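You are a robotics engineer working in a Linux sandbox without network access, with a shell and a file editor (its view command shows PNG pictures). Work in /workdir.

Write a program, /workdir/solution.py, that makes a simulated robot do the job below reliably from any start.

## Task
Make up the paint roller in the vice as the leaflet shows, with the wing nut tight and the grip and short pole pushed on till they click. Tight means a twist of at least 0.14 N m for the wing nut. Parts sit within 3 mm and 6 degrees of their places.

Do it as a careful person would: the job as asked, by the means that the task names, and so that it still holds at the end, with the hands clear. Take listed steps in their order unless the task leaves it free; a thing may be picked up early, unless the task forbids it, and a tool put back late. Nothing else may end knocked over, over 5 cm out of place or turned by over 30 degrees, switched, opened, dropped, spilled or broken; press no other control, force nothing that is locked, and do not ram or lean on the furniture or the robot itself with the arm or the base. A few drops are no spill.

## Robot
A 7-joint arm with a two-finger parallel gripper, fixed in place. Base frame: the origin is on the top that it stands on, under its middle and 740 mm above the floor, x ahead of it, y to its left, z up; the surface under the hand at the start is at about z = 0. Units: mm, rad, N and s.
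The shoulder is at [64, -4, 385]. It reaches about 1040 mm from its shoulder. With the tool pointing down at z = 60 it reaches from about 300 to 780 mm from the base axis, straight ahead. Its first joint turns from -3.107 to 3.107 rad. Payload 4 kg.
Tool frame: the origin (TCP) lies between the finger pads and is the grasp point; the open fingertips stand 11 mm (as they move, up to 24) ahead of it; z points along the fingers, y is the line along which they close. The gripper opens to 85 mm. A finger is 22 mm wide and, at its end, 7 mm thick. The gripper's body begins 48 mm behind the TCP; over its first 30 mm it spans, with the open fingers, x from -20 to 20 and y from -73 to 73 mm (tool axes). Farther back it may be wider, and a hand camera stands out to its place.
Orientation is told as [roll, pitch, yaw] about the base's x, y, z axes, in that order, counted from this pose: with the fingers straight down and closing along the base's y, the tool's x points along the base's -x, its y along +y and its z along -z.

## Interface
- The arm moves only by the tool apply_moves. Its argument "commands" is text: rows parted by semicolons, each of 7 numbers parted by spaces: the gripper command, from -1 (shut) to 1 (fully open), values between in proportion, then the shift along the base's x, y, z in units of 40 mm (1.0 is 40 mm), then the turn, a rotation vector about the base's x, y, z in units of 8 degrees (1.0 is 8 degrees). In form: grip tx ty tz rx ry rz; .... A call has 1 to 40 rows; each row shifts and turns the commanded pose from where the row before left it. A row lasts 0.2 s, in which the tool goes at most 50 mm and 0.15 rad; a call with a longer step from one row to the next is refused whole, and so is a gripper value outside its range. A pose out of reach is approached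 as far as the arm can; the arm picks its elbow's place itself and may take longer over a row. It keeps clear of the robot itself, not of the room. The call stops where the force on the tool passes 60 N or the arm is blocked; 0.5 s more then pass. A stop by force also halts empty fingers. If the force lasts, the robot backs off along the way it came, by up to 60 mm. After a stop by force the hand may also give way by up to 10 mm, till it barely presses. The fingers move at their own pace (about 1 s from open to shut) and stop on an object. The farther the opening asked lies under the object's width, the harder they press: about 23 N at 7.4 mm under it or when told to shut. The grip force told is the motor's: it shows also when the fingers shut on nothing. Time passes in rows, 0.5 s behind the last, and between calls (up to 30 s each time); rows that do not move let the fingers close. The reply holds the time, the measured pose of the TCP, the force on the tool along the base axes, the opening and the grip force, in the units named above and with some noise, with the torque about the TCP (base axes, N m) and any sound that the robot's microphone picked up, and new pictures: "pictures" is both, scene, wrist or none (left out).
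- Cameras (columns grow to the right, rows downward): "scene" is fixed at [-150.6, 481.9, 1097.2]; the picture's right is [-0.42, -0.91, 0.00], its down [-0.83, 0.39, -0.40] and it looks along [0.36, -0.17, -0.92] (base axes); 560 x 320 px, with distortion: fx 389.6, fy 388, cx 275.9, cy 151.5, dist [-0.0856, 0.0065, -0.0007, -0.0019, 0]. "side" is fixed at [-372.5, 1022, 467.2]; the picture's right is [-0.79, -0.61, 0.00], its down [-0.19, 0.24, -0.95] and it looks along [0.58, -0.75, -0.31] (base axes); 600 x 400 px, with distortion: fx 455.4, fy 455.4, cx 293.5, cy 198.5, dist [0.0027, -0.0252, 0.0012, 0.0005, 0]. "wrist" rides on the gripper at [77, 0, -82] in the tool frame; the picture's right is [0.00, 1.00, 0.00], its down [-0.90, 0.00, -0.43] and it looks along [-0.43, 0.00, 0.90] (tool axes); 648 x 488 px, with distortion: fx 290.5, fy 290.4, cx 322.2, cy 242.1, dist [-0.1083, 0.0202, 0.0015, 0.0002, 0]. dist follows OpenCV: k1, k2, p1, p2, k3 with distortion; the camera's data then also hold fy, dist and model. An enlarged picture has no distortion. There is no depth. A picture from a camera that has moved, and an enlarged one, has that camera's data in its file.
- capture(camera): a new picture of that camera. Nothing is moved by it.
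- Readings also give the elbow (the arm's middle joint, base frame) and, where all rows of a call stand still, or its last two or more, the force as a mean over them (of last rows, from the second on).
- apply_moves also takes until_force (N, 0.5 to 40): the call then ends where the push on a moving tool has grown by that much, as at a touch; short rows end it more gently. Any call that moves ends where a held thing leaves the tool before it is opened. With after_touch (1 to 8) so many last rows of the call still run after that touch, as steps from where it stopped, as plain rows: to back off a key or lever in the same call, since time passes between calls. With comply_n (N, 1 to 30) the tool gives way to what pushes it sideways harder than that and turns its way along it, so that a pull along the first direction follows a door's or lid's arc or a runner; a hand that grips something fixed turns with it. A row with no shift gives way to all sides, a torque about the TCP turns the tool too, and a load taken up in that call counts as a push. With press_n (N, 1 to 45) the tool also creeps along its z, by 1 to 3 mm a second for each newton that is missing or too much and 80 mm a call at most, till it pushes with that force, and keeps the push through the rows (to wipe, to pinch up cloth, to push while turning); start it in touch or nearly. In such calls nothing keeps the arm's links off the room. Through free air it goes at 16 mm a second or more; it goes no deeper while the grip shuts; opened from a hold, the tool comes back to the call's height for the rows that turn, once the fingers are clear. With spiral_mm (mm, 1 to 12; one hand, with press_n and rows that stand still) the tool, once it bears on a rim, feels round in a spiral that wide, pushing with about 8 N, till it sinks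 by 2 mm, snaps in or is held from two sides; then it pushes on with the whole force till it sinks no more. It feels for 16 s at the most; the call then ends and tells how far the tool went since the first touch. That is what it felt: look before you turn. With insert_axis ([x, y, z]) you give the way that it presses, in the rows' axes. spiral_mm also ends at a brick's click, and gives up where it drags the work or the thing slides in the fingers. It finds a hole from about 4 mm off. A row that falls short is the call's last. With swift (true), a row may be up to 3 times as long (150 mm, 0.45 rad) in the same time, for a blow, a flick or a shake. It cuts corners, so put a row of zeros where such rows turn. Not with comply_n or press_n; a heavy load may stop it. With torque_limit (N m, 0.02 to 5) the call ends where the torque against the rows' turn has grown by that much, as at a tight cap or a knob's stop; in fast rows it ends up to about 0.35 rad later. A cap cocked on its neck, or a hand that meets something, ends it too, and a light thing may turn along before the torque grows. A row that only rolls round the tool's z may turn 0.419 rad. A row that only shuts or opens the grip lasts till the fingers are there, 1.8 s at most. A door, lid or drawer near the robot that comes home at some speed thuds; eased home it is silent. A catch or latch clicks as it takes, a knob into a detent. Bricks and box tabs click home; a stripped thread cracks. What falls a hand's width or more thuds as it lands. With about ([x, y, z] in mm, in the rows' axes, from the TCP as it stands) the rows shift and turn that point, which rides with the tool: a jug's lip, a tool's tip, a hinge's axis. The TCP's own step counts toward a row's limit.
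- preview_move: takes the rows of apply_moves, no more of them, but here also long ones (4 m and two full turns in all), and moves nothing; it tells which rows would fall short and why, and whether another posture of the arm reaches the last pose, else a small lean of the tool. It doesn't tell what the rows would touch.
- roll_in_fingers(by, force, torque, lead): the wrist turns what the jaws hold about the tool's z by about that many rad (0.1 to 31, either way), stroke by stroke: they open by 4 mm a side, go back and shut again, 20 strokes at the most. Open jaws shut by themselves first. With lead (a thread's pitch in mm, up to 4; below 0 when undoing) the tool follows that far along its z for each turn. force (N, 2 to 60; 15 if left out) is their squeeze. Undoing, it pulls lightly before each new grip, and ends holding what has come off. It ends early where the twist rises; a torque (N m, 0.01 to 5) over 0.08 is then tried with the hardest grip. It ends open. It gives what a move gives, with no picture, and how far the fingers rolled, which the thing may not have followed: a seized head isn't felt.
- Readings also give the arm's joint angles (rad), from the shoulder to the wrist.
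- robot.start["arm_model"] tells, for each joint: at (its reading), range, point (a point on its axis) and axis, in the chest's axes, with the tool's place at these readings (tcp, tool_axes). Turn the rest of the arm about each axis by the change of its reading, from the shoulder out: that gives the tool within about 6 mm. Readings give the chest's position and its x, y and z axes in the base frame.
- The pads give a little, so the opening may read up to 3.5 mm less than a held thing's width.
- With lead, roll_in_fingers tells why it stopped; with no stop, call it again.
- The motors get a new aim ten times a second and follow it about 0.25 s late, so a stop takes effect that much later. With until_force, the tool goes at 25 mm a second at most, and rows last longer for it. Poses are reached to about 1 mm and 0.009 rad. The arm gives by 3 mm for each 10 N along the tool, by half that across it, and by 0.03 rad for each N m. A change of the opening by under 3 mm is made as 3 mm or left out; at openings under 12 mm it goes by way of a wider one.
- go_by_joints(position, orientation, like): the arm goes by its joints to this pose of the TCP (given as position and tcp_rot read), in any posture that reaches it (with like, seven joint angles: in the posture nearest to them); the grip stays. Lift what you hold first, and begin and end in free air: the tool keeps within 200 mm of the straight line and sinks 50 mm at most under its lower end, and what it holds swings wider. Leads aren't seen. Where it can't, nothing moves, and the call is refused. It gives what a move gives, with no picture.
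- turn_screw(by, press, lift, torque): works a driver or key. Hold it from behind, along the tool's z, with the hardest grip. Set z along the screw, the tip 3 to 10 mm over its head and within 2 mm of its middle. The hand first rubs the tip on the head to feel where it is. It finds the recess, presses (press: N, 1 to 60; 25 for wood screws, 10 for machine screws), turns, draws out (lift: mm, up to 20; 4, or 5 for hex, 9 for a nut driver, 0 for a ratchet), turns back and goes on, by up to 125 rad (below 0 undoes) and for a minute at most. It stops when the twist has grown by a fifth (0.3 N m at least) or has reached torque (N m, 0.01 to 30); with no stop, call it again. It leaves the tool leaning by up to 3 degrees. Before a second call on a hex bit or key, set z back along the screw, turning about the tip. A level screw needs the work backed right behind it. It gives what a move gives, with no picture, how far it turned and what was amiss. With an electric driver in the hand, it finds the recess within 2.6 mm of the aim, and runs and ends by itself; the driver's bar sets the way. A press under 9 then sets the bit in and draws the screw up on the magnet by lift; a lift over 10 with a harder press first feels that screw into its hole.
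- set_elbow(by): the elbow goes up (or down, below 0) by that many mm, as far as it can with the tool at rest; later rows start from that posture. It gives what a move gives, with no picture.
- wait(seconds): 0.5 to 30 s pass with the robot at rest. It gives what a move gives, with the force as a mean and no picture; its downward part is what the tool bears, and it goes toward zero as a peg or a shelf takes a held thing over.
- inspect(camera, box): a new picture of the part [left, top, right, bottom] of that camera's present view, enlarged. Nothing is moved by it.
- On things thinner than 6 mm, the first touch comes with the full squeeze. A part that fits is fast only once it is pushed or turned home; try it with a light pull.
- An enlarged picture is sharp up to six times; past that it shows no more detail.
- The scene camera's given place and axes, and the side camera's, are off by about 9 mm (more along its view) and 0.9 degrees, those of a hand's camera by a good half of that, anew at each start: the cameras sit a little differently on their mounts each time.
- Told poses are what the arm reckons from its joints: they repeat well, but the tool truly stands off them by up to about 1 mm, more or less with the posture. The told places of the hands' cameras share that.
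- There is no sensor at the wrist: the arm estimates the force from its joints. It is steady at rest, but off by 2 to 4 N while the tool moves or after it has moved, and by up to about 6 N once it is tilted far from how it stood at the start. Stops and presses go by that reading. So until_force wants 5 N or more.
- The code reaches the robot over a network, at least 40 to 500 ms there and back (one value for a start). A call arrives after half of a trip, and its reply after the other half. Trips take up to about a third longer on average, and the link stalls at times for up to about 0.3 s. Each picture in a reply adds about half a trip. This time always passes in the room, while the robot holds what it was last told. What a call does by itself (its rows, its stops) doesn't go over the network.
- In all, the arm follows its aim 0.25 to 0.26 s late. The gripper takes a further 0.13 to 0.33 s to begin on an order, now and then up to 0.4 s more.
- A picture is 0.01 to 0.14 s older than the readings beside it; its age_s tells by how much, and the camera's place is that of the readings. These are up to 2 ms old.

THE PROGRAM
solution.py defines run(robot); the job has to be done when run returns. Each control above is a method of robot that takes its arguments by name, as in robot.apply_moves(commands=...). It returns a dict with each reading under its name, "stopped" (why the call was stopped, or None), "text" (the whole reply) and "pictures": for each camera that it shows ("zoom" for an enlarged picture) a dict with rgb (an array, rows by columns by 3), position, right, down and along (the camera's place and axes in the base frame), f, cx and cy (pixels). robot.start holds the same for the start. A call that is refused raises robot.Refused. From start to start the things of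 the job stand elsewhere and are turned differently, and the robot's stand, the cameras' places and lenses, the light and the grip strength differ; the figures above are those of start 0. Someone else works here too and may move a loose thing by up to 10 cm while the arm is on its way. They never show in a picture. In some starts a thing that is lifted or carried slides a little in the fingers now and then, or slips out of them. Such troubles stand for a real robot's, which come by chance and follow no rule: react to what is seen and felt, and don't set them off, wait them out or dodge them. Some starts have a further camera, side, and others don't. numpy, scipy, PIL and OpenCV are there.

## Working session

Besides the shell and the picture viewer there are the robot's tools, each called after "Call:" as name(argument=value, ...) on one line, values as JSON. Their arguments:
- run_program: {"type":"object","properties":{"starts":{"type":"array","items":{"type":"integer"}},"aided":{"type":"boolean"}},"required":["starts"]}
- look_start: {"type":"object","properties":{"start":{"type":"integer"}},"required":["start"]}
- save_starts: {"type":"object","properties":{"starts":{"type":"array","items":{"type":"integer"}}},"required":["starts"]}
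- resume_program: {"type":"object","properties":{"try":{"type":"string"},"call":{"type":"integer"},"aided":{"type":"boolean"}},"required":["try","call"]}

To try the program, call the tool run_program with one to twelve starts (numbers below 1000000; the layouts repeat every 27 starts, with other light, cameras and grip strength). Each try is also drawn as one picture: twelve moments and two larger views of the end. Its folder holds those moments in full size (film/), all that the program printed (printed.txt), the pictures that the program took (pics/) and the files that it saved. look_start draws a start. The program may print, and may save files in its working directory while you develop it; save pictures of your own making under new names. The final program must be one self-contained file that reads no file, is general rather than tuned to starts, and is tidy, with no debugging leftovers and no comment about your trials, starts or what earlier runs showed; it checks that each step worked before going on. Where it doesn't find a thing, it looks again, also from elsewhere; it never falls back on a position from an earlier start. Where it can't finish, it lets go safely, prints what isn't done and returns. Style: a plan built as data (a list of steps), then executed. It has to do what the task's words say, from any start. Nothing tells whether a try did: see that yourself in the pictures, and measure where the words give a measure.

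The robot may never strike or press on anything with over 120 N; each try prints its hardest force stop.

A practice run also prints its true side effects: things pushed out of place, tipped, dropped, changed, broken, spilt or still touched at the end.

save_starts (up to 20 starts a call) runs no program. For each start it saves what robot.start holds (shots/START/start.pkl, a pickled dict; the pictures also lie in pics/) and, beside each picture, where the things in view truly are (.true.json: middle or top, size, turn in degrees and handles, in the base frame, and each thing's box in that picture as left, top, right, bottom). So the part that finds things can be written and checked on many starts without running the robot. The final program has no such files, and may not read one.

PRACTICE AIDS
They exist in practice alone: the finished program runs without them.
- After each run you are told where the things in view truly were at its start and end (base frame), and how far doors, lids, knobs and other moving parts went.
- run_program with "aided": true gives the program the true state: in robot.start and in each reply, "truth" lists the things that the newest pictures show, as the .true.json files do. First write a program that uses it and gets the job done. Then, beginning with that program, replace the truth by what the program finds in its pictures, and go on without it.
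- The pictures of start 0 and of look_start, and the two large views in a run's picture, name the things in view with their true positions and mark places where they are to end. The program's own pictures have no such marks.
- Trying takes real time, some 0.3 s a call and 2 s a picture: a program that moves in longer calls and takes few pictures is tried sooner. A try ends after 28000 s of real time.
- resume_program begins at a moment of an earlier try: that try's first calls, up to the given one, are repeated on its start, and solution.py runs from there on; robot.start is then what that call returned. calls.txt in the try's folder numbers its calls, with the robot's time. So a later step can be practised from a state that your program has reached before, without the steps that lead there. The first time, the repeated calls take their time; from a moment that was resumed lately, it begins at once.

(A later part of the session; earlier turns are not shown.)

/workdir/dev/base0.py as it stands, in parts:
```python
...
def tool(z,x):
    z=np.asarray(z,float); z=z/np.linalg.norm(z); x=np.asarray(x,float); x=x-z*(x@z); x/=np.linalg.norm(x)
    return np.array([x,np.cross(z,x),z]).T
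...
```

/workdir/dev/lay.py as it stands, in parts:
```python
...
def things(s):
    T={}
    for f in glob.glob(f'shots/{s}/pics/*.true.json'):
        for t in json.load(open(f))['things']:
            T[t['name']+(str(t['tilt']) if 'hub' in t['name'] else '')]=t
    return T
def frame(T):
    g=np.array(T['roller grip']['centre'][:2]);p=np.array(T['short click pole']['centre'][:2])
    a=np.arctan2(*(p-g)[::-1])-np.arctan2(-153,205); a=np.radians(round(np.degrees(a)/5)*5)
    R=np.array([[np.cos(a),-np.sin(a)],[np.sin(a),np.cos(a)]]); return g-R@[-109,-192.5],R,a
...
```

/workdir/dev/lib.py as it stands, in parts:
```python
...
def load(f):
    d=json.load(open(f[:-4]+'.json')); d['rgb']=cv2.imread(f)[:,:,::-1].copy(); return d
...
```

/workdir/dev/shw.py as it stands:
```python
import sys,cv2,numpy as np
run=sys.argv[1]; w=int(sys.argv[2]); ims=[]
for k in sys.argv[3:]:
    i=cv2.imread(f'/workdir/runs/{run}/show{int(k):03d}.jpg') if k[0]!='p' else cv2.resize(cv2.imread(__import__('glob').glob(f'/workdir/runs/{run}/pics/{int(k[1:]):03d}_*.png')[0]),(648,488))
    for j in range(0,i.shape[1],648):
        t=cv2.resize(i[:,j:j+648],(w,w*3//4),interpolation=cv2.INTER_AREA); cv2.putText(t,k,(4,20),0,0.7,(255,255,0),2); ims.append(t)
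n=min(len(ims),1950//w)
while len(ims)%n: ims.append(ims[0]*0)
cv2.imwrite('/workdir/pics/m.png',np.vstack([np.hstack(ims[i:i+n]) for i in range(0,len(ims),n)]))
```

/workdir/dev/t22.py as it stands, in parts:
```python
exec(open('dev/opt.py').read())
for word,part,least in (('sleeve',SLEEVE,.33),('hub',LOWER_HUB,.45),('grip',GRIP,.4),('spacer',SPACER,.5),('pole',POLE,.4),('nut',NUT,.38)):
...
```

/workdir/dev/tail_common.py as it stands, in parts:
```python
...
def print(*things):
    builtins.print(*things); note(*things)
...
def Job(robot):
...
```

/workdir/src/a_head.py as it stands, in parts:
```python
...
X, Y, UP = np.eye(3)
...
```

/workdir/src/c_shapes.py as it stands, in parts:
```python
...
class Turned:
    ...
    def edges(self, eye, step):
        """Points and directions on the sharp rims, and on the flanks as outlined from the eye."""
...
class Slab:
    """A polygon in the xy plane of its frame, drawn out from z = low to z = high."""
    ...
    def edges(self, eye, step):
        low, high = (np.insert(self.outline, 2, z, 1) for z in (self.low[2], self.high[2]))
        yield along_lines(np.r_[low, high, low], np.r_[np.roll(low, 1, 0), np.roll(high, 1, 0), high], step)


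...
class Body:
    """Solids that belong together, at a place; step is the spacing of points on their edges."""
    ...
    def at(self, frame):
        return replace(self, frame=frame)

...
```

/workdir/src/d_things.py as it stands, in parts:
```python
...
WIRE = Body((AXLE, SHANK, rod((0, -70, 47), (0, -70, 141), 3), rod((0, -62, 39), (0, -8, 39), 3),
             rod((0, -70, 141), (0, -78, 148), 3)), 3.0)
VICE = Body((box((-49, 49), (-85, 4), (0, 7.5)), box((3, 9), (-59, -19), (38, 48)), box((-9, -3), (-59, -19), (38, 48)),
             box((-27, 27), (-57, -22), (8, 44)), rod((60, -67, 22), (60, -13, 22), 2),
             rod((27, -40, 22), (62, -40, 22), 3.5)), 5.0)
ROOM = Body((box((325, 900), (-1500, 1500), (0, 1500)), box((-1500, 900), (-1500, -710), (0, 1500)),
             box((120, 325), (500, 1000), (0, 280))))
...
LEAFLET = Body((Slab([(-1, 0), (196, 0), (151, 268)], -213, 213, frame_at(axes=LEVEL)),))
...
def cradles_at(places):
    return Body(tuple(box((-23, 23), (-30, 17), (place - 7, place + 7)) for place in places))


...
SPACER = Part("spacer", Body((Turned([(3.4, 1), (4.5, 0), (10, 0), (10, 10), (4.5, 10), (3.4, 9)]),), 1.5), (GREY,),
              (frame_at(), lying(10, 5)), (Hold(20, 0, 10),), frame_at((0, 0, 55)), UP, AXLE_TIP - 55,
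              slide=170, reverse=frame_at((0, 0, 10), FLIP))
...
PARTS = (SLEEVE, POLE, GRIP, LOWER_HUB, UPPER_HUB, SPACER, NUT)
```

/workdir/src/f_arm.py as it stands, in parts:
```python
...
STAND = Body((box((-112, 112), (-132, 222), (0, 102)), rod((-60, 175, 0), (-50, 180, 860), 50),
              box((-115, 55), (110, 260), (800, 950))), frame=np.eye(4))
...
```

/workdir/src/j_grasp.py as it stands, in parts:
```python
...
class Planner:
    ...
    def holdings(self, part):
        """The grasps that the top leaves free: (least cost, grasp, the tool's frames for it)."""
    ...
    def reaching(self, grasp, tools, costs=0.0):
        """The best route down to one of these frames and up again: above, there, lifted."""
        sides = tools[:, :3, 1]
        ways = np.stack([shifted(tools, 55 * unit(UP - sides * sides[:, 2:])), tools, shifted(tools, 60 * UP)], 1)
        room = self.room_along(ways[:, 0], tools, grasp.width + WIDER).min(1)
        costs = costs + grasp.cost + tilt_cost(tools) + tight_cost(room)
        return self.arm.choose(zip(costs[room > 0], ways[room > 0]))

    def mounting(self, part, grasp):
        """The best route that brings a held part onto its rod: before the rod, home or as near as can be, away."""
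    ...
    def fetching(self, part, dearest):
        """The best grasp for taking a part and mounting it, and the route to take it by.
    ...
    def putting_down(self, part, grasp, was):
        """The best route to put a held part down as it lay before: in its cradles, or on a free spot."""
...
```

```bash
cd /workdir; cut -c1-210 runs/021_start0/log.txt; echo; cut -c1-210 runs/021_start2/log.txt | tail -22
```

```text
[0s c0] ==== step 0 find the vice t 0.0
[4s c4] vice [253.35 405.5   15.  ] [257.47 446.16 -10.76] 0.51
[4s c4] ==== step 1 find the parts t 3.1
[41s c40] bench [260.03 450.7   -0.57] 0.52 [ 3.21  3.52 -8.58 -0.01  0.    0.  ]
[42s c40] leaflet [ 146.93 -151.08    0.  ] 0.62
[69s c48] examine sleeve [263.02 502.15  74.65] [0. 0. 1.] 0.54 [0.52]
          show 1 [263.02 502.15  74.65] [([263.0, 502.0, 75.0], 23.0, 0)]
[91s c57] examine pole [355.7  104.39  29.6 ] [ 0. -1. -0.] 0.57 [0.56, 0.3, 0.27, 0.21, 0.19, 0.17]
          show 2 [355.7  104.39  29.6 ] [([356.0, 105.0, 30.0], -180.0, 90)]
[110s c66] examine grip [150.66 257.39  29.43] [ 0. -1. -0.] 0.72 [0.67, 0.3, 0.28, 0.28, 0.25, 0.24]
          show 3 [150.66 257.39  29.43] [([151.0, 258.0, 30.0], -177.0, 90)]
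[122s c74] examine lower hub [146.14 637.96  12.82] [ 0. -0. -1.] 0.82 [0.65, 0.22, 0.18, 0.18, 0.18, 0.18]
          show 4 [146.14 637.96  12.82] [([146.0, 638.0, 14.0], 127.0, 180)]
[134s c82] examine upper hub [116.82 486.73  13.01] [ 0. -0.  1.] 0.82 [0.7, 0.22, 0.2, 0.19, 0.19, 0.19]
          show 5 [116.82 486.73  13.01] [([117.0, 487.0, 14.0], 20.0, 0)]
[151s c90] examine spacer [139.41 374.15   4.6 ] [-0. -0.  1.] 0.58 [0.56, 0.22, 0.22, 0.22, 0.21, 0.2]
          show 6 [139.41 374.15   4.6 ] [([139.0, 374.0, 5.0], 126.0, 0)]
[172s c98] examine wing nut [358.42 375.43   6.72] [-0.19  0.98 -0.  ] 0.57 [0.56, 0.56, 0.26, 0.26, 0.23, 0.22]
          show 7 [358.42 375.43   6.72] [([358.0, 379.0, 7.0], -168.0, 90)]
[177s c98] ==== step 2 measure the roller's wire t 302.6
[195s c116] wire [260.08 450.31  -0.7 ] [259.92 450.41 249.5 ] [259.73 295.07 147.36] 0.54
          show 8 [259.99 450.37 146.9 ] []
[195s c116] ==== step 3 put the spacer on the axle t 357.2
[203s c116] take spacer [[-0.5   0.   -0.87] [10.5   0.   26.33]] 2.41
[208s c122] confirm spacer [139.68 374.34   4.99] [0.27 0.19 0.39] 0.75
          show 9 [139.68 374.34   4.99] [([139.0, 374.0, 5.0], 126.0, 0)]
[212s c130] shut 19.6 [-0.67  0.22 -0.15] [-0.72 -1.29  1.27]
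[213s c131] bring 5.4 [259.98 450.37 149.95]
[218s c135] in hand spacer [ 0.59  0.2  -0.66] [-0.21 -0.15  0.16] 0.76
          show 10 [260.67 449.98 274.64] [([260.0, 451.0, 274.0], 5.0, 0)]
[221s c139]     apply_moves stopped in row 8: the force on the tool changed by as much as was aske None [263.3, 449.1, 276.6] [-2.1, -1.9, -1.7]
[221s c139] thread [0. 0. 0.] 98.86 [-2.1 -1.9 -1.7] [-0.35 -0.52 98.86]
[223s c142] in hand spacer [ 0.04 -0.03 -0.09] [-0.02  0.07  0.01] 0.77
          show 11 [260.26 451.09 258.99] [([259.0, 452.0, 259.0], 5.0, 0)]
[226s c146]     apply_moves stopped in row 7: the force on the tool changed by as much as was aske None [263.1, 448.5, 276.0] [-1.2, -0.2, -2.5]
[226s c146] thread [0. 0. 0.] 98.33 [-1.2 -0.2 -2.5] [-0.57  0.11 98.33]
[228s c149] in hand spacer [-0.01 -0.03 -0.  ] [-0.01  0.01  0.  ] 0.77
          show 12 [259.48 451.09 258.42] [([258.0, 451.0, 258.0], 6.0, 0)]
[231s c153]     apply_moves stopped in row 6: the force on the tool changed by as much as was aske None [261.4, 450.0, 277.7] [-2.5, 0.7, -1.8]
[231s c153] thread [1.5 0.  0. ] 100.03 [-2.5  0.7 -1.8] [  1.63  -0.18 100.03]
[233s c156] in hand spacer [ 0.13 -0.04 -0.02] [-0.11  0.13  0.06] 0.77
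          show 13 [258.78 451.42 259.91] [([258.0, 452.0, 259.0], -19.0, 1)]
[236s c160]     apply_moves stopped in row 7: the force on the tool changed by as much as was aske None [261.8, 448.2, 276.6] [-1.5, -0.3, -3.1]
[236s c160] thread [0.75 1.3  0.  ] 98.9 [-1.5 -0.3 -3.1] [ 0.25  0.93 98.9 ]
[238s c163] in hand spacer [-0.03 -0.02  0.04] [-0.03 -0.    0.01] 0.77
          show 14 [258.99 450.18 259.04] [([258.0, 451.0, 258.0], -19.0, 0)]
[246s c168] thread [-0.75  1.3   0.  ] -1.72 [-0.92 -0.8  -2.99] [-0.67  0.53 -1.72]
[247s c170]     apply_moves  thud [261.7, 448.5, 175.0] [-1.3, -0.5, -2.9]
[251s c176] seat spacer [-0.78 -1.31  1.43] [-0. -0.  1.] 0.82 [0.82, 0.21, 0.25, 0.08]
          show 15 [259.26 449.02  60.74] [([259.0, 450.0, 60.0], -22.0, 0)]
[251s c176] ==== step 4 put the lower hub on the axle t 475.8
[257s c176] take lower hub [[-0.64  0.   -0.77] [15.96  0.   31.15]] 2.36
[262s c183] confirm lower hub [116.87 486.31  13.12] [ 0.06 -0.42  0.12] 0.8
          show 16 [116.87 486.31  13.12] [([117.0, 487.0, 14.0], 20.0, 0)]
[267s c189] shut 36.4 [-0.25 -0.29 -0.51] [-2.98 -3.12 -0.18]
[270s c190] bring 2.65 [260.02 450.35  95.87]
[277s c195] in hand lower hub [-0.84  0.33  1.22] [ 0.19 -3.59 -0.13] 0.31
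          show 17 [259.24 452.63 283.07] [([260.0, 451.0, 275.0], -120.0, 3)]
[277s c195] bring 1.61 [260.02 450.34  87.98]
[280s c198] in hand lower hub [ 0.6   0.09 -2.2 ] [-0.03 -2.39  0.03] 0.28
          show 18 [260.76 449.33 284.49] [([262.0, 448.0, 275.0], -120.0, 7)]
[298s c202] thread [0. 0. 0.] -1.67 [-2.44 -0.91 -3.13] [ 0.01  0.61 -1.67]
[304s c209] seat lower hub [-1.33  0.01 -0.37] [-0.01  0.    1.  ] 0.8 [0.8, 0.31, 0.2, 0.17]
          show 19 [258.64 450.35  77.93] [([259.0, 450.0, 79.0], -120.0, 0)]
[304s c209] ==== step 5 put the sleeve on the lower hub t 563.5
[305s c209] take sleeve [[ -0.    0.   -1. ] [ -0.    0.  141.6]] 1.23
[312s c216] confirm sleeve [262.82 502.21  74.83] [-0.2   0.06  0.18] 0.51
          show 20 [262.82 502.21  74.83] [([263.0, 502.0, 75.0], 23.0, 0)]
[318s c224] shut 53.9 [0.31 0.31 0.23] [-3.48 -1.95 -0.38]
[321s c225] bring 0.15 [260.03 450.34  72.3 ]
[326s c229] in hand sleeve [-0.31 -0.03  0.63] [-0.05  0.23  0.  ] 0.53
          show 21 [259.42 451.25 344.29] [([260.0, 451.0, 345.0], 33.0, 0)]
[345s c236] thread [0. 0. 0.] -0.33 [-0.68 -1.49  2.18] [ 0.05 -0.28 -0.33]
[353s c244] seat sleeve [-0.12  0.65 -0.53] [-0.    0.01  1.  ] 0.47 [0.47, 0.44, 0.19, 0.2]
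          show 22 [259.75 451.39 146.77] [([260.0, 451.0, 148.0], 33.0, 0)]
[353s c244] ==== step 6 put the upper hub in the sleeve t 652.2
[353s c244] take upper hub [[ 0.  0.  1.] [-0.  0. 14.]] 1.92
[357s c250] confirm upper hub [145.63 637.99  13.01] [-0.51  0.03  0.18] 0.9
          show 23 [145.63 637.99  13.01] [([146.0, 638.0, 14.0], 127.0, 180)]
[363s c258] shut 44.8 [0.36 0.43 0.01] [-1.72 -0.18 -2.64]
[366s c259] bring 0.29 [259.93 450.4  230.3 ]
[372s c263] in hand upper hub [-0.58  0.14 -0.25] [ 0.34  0.55 -0.  ] 0.81
          show 24 [259.74 451.88 283.63] [([260.0, 451.0, 285.0], 62.0, 180)]
[382s c267]     apply_moves stopped in row 39: the force on the tool changed by as much as was ask None [260.5, 450.2, 245.0] [-2.4, -2.6, -1.4]
[382s c267] thread [0. 0. 0.] 0.96 [-3.33 -4.22  3.9 ] [-0.4  -0.19 -0.96]
[390s c275] seat upper hub [-0.86 -0.82  1.  ] [ 0.02 -0.01 -1.  ] 0.85 [0.85, 0.34, 0.2, 0.18]
          show 25 [259.29 451.11 215.3 ] [([260.0, 451.0, 217.0], 61.0, 180)]
[390s c275] ==== step 7 put the wing nut on the axle t 718.4
[392s c275] take wing nut [[  0.98   0.     0.17] [-13.     0.    18.21]] 2.17
[399s c281] confirm wing nut [358.28 375.45   6.82] [-0.15  0.03  0.1 ] 0.61
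          show 26 [358.28 375.45   6.82] [([358.0, 379.0, 7.0], -168.0, 90)]
[403s c287]     apply_moves stopped in row 4: the force on the tool changed by as much as was aske None [356.8, 377.3, 32.3] [-2.1, -2.3, -2.6]
[408s c294] shut 36.0 [-0.66 -0.31 -0.31] [-0.43 -1.87 -1.53]
[410s c295] bring 3.19 [259.93 450.4  237.3 ]
[420s c301] in hand wing nut [ 1.82  0.03 -2.06] [-0.14 -0.06 -0.53] 0.29
          show 27 [260.51 448.58 277.81] [([260.0, 451.0, 280.0], -165.0, 6)]
[424s c305]     apply_moves stopped in row 6: the force on the tool changed by as much as was aske None [264.2, 433.2, 260.0] [-0.3, -3.2, -3.0]
[424s c305] thread [0. 0. 0.] 14.5 [-0.3 -3.2 -3. ] [-0.11 -0.14 14.5 ]
[427s c308] in hand wing nut [ 0.76  0.14 -1.03] [-0.15 -0.17 -0.44] 0.31
          show 28 [260.91 449.79 264.3 ] [([260.0, 453.0, 266.0], -165.0, 6)]
[431s c312]     apply_moves stopped in row 7: the force on the tool changed by as much as was aske None [264.5, 434.1, 259.9] [-0.5, -3.5, -5.3]
[431s c312] thread [0. 0. 0.] 14.9 [-0.5 -3.5 -5.3] [ 0.3   0.46 14.9 ]
[433s c315] in hand wing nut [ 0.32  0.06 -0.39] [-0.18  0.13 -0.54] 0.33
          show 29 [260.82 450.23 264.41] [([260.0, 454.0, 266.0], -165.0, 5)]
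[437s c319]     apply_moves stopped in row 6: the force on the tool changed by as much as was aske None [264.7, 433.4, 259.7] [-1.0, -2.0, -3.2]
[437s c319] thread [1.5 0.  0. ] 14.97 [-1.  -2.  -3.2] [ 1.44  0.42 14.97]
[440s c322] in hand wing nut [ 0.27  0.08 -0.35] [-0.16  0.03 -0.54] 0.34
          show 30 [261.22 449.32 264.74] [([260.0, 453.0, 266.0], -164.0, 5)]
[443s c326]     apply_moves stopped in row 7: the force on the tool changed by as much as was aske None [265.2, 434.8, 259.8] [-0.8, -2.4, -4.9]
[443s c326] thread [0.75 1.3  0.  ] 15.28 [-0.8 -2.4 -4.9] [ 0.6   1.36 15.28]
[446s c329] in hand wing nut [-0.1   0.02  0.15] [-0.23  0.08 -0.65] 0.35
          show 31 [261.92 450.84 264.77] [([261.0, 455.0, 266.0], -164.0, 4)]
[450s c333]     apply_moves stopped in row 7: the force on the tool changed by as much as was aske None [264.8, 435.5, 259.8] [0.5, -2.0, -2.9]
[450s c333] thread [-0.75  1.3   0.  ] 15.25 [ 0.5 -2.  -2.9] [-0.38  1.09 15.25]
[452s c336] in hand wing nut [-0.03  0.04  0.05] [-0.19 -0.09 -0.53] 0.36
          show 32 [261.31 450.99 264.38] [([260.0, 455.0, 265.0], -164.0, 4)]
[456s c340]     apply_moves stopped in row 7: the force on the tool changed by as much as was aske None [263.3, 436.3, 259.6] [-0.6, -3.1, -4.3]
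[456s c340] thread [-1.5  0.   0. ] 15.1 [-0.6 -3.1 -4.3] [-1.6  -0.28 15.1 ]
[459s c343] in hand wing nut [-0.15  0.02  0.22] [-0.18  0.05 -0.47] 0.37
          show 33 [260.06 452.81 264.12] [([259.0, 457.0, 265.0], -163.0, 4)]
[463s c347]     apply_moves stopped in row 7: the force on the tool changed by as much as was aske None [262.8, 434.9, 259.7] [-0.4, -2.2, -3.7]
[463s c347] thread [-0.75 -1.3   0.  ] 14.99 [-0.4 -2.2 -3.7] [-0.58 -1.08 14.99]
[465s c350] in hand wing nut [-0.08  0.    0.15] [-0.06  0.05 -0.4 ] 0.37
          show 34 [259.18 451.08 264.82] [([258.0, 455.0, 266.0], -163.0, 3)]
[468s c354]     apply_moves stopped in row 7: the force on the tool changed by as much as was aske None [262.3, 432.8, 259.4] [-0.6, -3.7, -4.4]
[468s c354] thread [ 0.75 -1.3   0.  ] 14.84 [-0.6 -3.7 -4.4] [ 1.06 -2.21 14.84]
[471s c357] in hand wing nut [ 0.08  0.01 -0.07] [-0.17  0.18 -0.57] 0.37
          show 35 [258.75 449.41 264.02] [([257.0, 453.0, 265.0], -163.0, 3)]
[474s c361]     apply_moves stopped in row 6: the force on the tool changed by as much as was aske None [264.9, 431.1, 258.8] [-1.0, -2.9, -4.9]
[474s c361] thread [3. 0. 0.] 14.07 [-1.  -2.9 -4.9] [ 3.54 -0.12 14.07]
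[477s c364] in hand wing nut [-0.3   0.09  0.25] [-0.15  2.15 -0.4 ] 0.36
          show 36 [260.88 447.61 262.96] [([260.0, 451.0, 264.0], -163.0, 2)]
[481s c368]     apply_moves stopped in row 6: the force on the tool changed by as much as was aske None [266.5, 432.5, 260.4] [-1.8, -3.9, -2.5]
[481s c368] thread [2.43 1.76 0.  ] 14.82 [-1.8 -3.9 -2.5] [ 2.23  1.76 14.82]
[483s c371] in hand wing nut [-0.07 -0.05  0.07] [-0.29  0.27 -0.36] 0.35
          show 37 [262.55 448.69 263.79] [([261.0, 452.0, 265.0], -162.0, 2)]
[487s c375]     apply_moves stopped in row 7: the force on the tool changed by as much as was aske None [266.6, 434.4, 260.6] [0.3, -2.7, -2.9]
[487s c375] thread [0.93 2.85 0.  ] 14.97 [ 0.3 -2.7 -2.9] [ 0.3   2.09 14.97]
[489s c378] in hand wing nut [ 0.01 -0.02 -0.02] [-0.32  0.05 -0.46] 0.36
          show 38 [262.48 450.51 263.75] [([261.0, 454.0, 265.0], -162.0, 2)]
[493s c382]     apply_moves stopped in row 7: the force on the tool changed by as much as was aske None [267.3, 435.5, 260.6] [0.5, -1.8, -3.4]
[493s c382] thread [-0.93  2.85  0.  ] 15.07 [ 0.5 -1.8 -3.4] [-0.6   3.09 15.07]
[496s c385] in hand wing nut [-0.03 -0.03  0.02] [-0.19  0.04 -0.4 ] 0.36
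          show 39 [262.53 452.28 263.87] [([261.0, 456.0, 265.0], -161.0, 2)]
[499s c389]     apply_moves stopped in row 7: the force on the tool changed by as much as was aske None [266.2, 436.3, 260.4] [1.7, -4.0, -4.3]
[499s c389] thread [-2.43  1.76  0.  ] 14.62 [ 1.7 -4.  -4.3] [-1.56  2.05 14.62]
[502s c392] in hand wing nut [-0.04  0.04  0.07] [-0.17  0.02 -0.21] 0.37
          show 40 [261.81 452.64 263.7 ] [([261.0, 456.0, 265.0], -161.0, 2)]
[506s c396]     apply_moves stopped in row 7: the force on the tool changed by as much as was aske None [263.2, 437.1, 260.3] [-0.7, -2.5, -4.3]
[506s c396] thread [-3.  0.  0.] 14.6 [-0.7 -2.5 -4.3] [-3.24 -0.56 14.6 ]
[508s c399] in hand wing nut [-0.14 -0.04  0.18] [-0.2  -0.14 -0.13] 0.36
          show 41 [259.4  454.46 263.56] [([258.0, 457.0, 265.0], -161.0, 2)]
[512s c403]     apply_moves stopped in row 7: the force on the tool changed by as much as was aske None [262.5, 435.3, 260.2] [-0.4, -2.8, -3.5]
[512s c403] thread [-2.43 -1.76  0.  ] 14.38 [-0.4 -2.8 -3.5] [-1.83 -1.86 14.38]
[515s c406] in hand wing nut [ 0.01 -0.01 -0.07] [-0.09  0.05 -0.18] 0.36
          show 42 [258.26 452.03 263.64] [([257.0, 455.0, 265.0], -161.0, 2)]
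[519s c410]     apply_moves stopped in row 7: the force on the tool changed by as much as was aske None [261.8, 433.9, 260.2] [-1.0, -2.4, -4.8]
[519s c410] thread [-0.93 -2.85  0.  ] 14.47 [-1.  -2.4 -4.8] [-0.64 -2.86 14.47]
[521s c413] in hand wing nut [ 0.05 -0.   -0.1 ] [-0.1   0.08 -0.14] 0.36
          show 43 [257.22 450.14 263.46] [([256.0, 453.0, 265.0], -161.0, 2)]
[525s c417]     apply_moves stopped in row 7: the force on the tool changed by as much as was aske None [262.6, 433.2, 260.4] [-1.0, -3.8, -4.7]
[525s c417] thread [ 0.93 -2.85  0.  ] 14.75 [-1.  -3.8 -4.7] [ 0.32 -2.33 14.75]
[528s c420] in hand wing nut [-0.  0. -0.] [-0.06 -0.06 -0.11] 0.37
          show 44 [258.4  449.6  264.02] [([257.0, 453.0, 266.0], -161.0, 2)]
[531s c424]     apply_moves stopped in row 9: the force on the tool changed by as much as was aske None [264.4, 431.3, 259.4] [-2.2, -3.7, -4.3]
[531s c424] thread [ 2.43 -1.76  0.  ] 13.6 [-2.2 -3.7 -4.3] [ 2.71 -1.09 13.6 ]
[533s c427] in hand wing nut [-0.01 -0.01  0.01] [-0.15  0.08 -0.15] 0.36
          show 45 [259.59 447.75 263.04] [([258.0, 451.0, 264.0], -161.0, 2)]
[533s c427] Trouble, trying to put the wing nut on the axle: the wing nut does not go onto its rod.
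[534s c428] Trouble, trying to put the wing nut on the axle: there is no place to put the wing nut down.
[534s c428] Trouble, trying to put the wing nut on the axle: there is no place to put the wing nut down.
[535s c428] Trouble, trying to put the wing nut on the axle: there is no place to put the wing nut down.
[535s c428] Trouble, trying to put the wing nut on the axle: there is no place to put the wing nut down.
[535s c428] Not done: put the wing nut on the axle; tighten the wing nut; push the grip on till it clicks; push the pole in till it clicks.
[535s c428] end t 951.8

          show 4 [215.04 709.65  13.32] [([214.0, 709.0, 14.0], 71.0, 180)]
[134s c80] examine upper hub [192.22 515.92  12.8 ] [ 0. -0.  1.] 0.76 [0.59, 0.26, 0.25, 0.24, 0.23, 0.23]
          show 5 [192.22 515.92  12.8 ] [([192.0, 515.0, 14.0], 88.0, 0)]
[152s c88] examine spacer [ 68.79 421.03   4.24] [-0. -0.  1.] 0.67 [0.59, 0.23, 0.23, 0.23, 0.22, 0.19]
          show 6 [ 68.79 421.03   4.24] [([68.0, 421.0, 5.0], 136.0, 0)]
[174s c96] examine wing nut [271.34 628.01   6.52] [ 0.78  0.63 -0.  ] 0.5 [0.48, 0.48, 0.48, 0.24, 0.2, 0.2]
          show 7 [271.34 628.01   6.52] [([273.0, 630.0, 7.0], 129.0, 90)]
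[179s c96] ==== step 2 measure the roller's wire t 299.8
[200s c115] wire [310.72 500.37  -0.4 ] [310.54 500.41 249.8 ] [310.87 345.1  147.63] 0.56
          show 8 [310.61 500.4  147.2 ] []
[200s c115] ==== step 3 put the spacer on the axle t 362.2
[205s c115] take spacer [[ 0.  0.  1.] [-0.  0. 16.]] 2.1
[210s c120] confirm spacer [ 68.91 421.13   4.49] [0.12 0.1  0.25] 0.7
          show 9 [ 68.91 421.13   4.49] [([68.0, 421.0, 5.0], 136.0, 0)]
[214s c128] shut 20.0 [ 0.09 -0.08  0.69] [ 1.4  -0.12 -0.61]
[216s c129] Trouble, trying to put the spacer on the axle: the spacer cannot be mounted as it is held.
[216s c129] Trouble, trying to put the spacer on the axle: there is no place to put the spacer down.
[216s c129] Trouble, trying to put the spacer on the axle: there is no place to put the spacer down.
[216s c129] Trouble, trying to put the spacer on the axle: there is no place to put the spacer down.
[216s c129] Trouble, trying to put the spacer on the axle: there is no place to put the spacer down.
[216s c129] Not done: put the spacer on the axle; put the lower hub on the axle; put the sleeve on the lower hub; put the upper hub in the sleeve; put the wing nut on the axle; tighten the wing nut; push the gr
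[216s c129] end t 398.9
```

View /workdir/runs/021_start0/film.png

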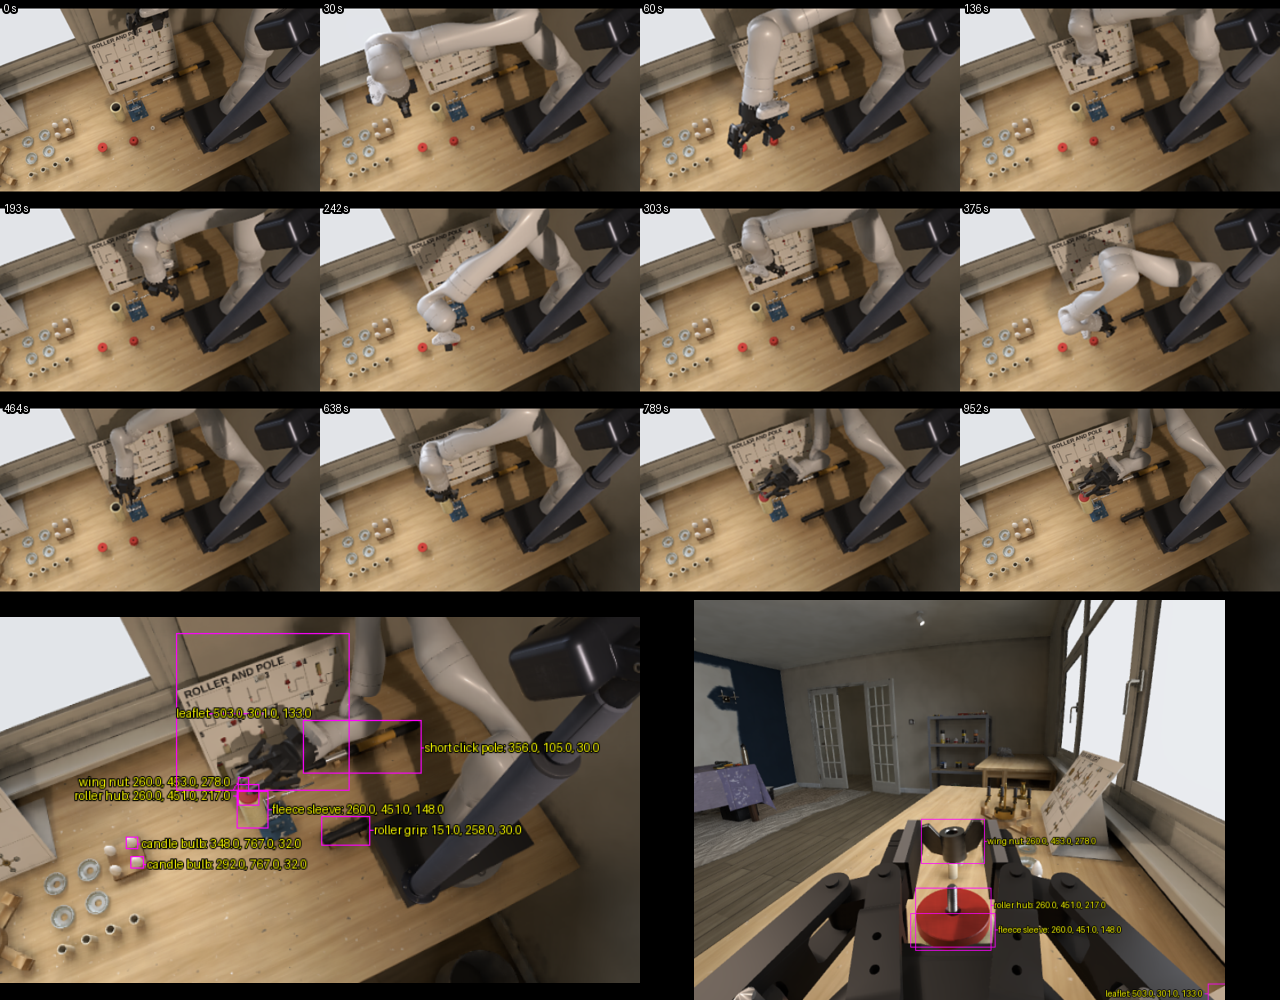

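```bash
cd /workdir; python3 dev/shw.py 021_start0 640 10 12 17 18 21 24 27 28 33
```

```text
(no output)
```

View /workdir/pics/m.png

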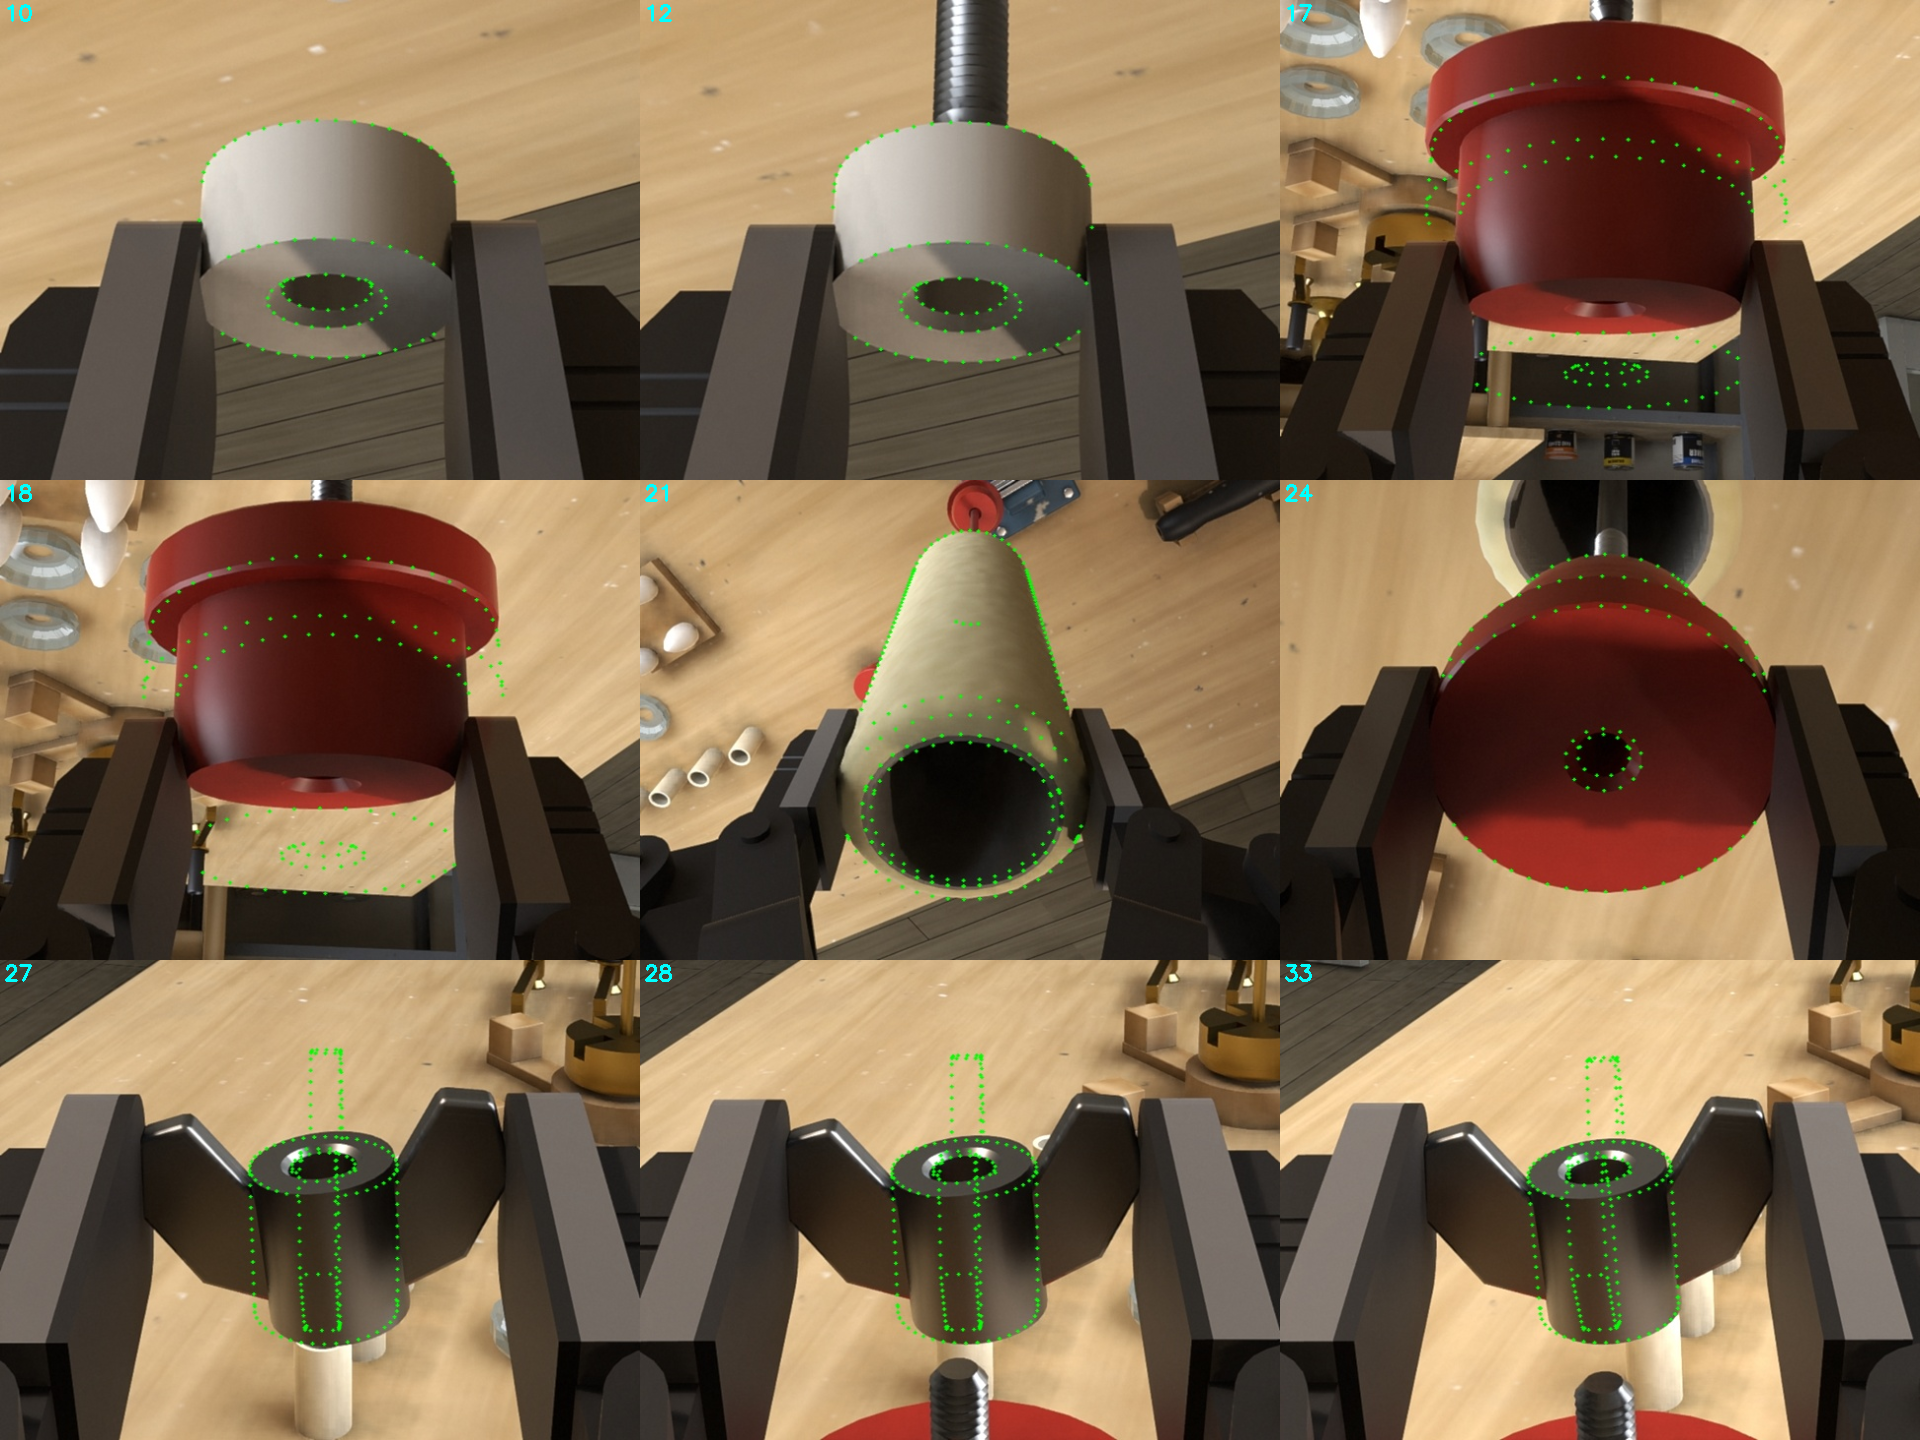

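```bash
cd /workdir; cat > dev/st.py <<'E'
exec(open('dev/opt.py').read())
def note(*a): print(*a)
def show(*a): pass
class Fake:
    def __init__(s,st): s.start=st
KNOWN = dict(vice=VICE, wire=WIRE, room=ROOM, leaflet=LEAFLET, **{p.name: p.body for p in PARTS}, **{p.name + ' cradles': cradles_at(p.cradles) for p in PARTS if p.cradles})
def state(run,n):
    S=pickle.load(open(f'runs/{run}/state{n}.pkl','rb')); S['start']['pictures']['wrist']['rgb']=np.zeros((488,648,3),np.uint8)
    job=Job(Fake(S['start'])); job.things.clear()
    job.things.update({k: KNOWN[k].at(f) if k in KNOWN else Body(tuple(Slab(o, 0, h) for o, h in f), frame=np.eye(4)) for k, f in S['things'].items()})
    job.scene.bench, job.scene.mounted = S['bench'], [p for n in S['mounted'] for p in PARTS if p.name == n]
    job.eyes.mount, job.eyes.places = S['mount'], S['places']
    return job
def plot(job,out='/workdir/pics/m.png',extra=()):
    im=np.full((1000,1000,3),255,np.uint8); o=job.scene.bench[:3,3]
    for k,b in [*job.things.items(),('stand',STAND),*extra]:
        if k=='room' or not b.solids: continue
        for p in replace(b,step=2.).edges(b.frame[:3,3]+5000*UP)[0]:
            cv2.circle(im,(int(500+p[0]-o[0]),int(500-p[1]+o[1])),1,(0,0,255) if k=='clutter' else (0,0,0),-1)
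    if out: cv2.imwrite(out,im)
    return im
lean=lambda g:round(np.degrees(np.arctan2(-g.tool[0,2],-g.tool[2,2])))
E
cat > dev/t25.py <<'E'
exec(open('dev/st.py').read())
job=state('021_start2',3); P=job.planner
a=plot(job); b=plot(state('021_start0',3)); cv2.imwrite('pics/m.png',np.hstack([a,b]))
for f,g,t in sorted(P.holdings(SPACER),key=lambda h:h[0]):
    a=P.reaching(g,t); m=P.mounting(SPACER,g); print(round(f,2),lean(g),len(t),a and a.cost,m and m.cost)
g,r=P.fetching(SPACER,6); was=job.things.pop('spacer').frame
print(was,P.putting_down(SPACER,g,was))
E
python3 dev/t25.py
```

```text
1.4 180 36 2.0321480781527823 None
1.4 0 36 2.0321480781527823 6.800156675097295
1.83 170 36 2.362778233877343 None
1.83 10 36 2.2800253845268577 6.599572648244277
1.83 -170 36 2.28002538452686 None
1.83 -10 36 2.3627782338773415 6.788758307732462
1.97 -160 36 2.4402914314589044 None
1.97 20 36 2.4402914314589044 6.3470474100005285
1.97 -20 36 2.361339339853216 6.511879454693346
1.97 160 36 2.361339339853216 None
[[  1.    -0.    -0.    68.8 ]
 [  0.     1.    -0.   421.03]
 [  0.     0.     1.    -0.76]
 [  0.     0.     0.     1.  ]] None
```

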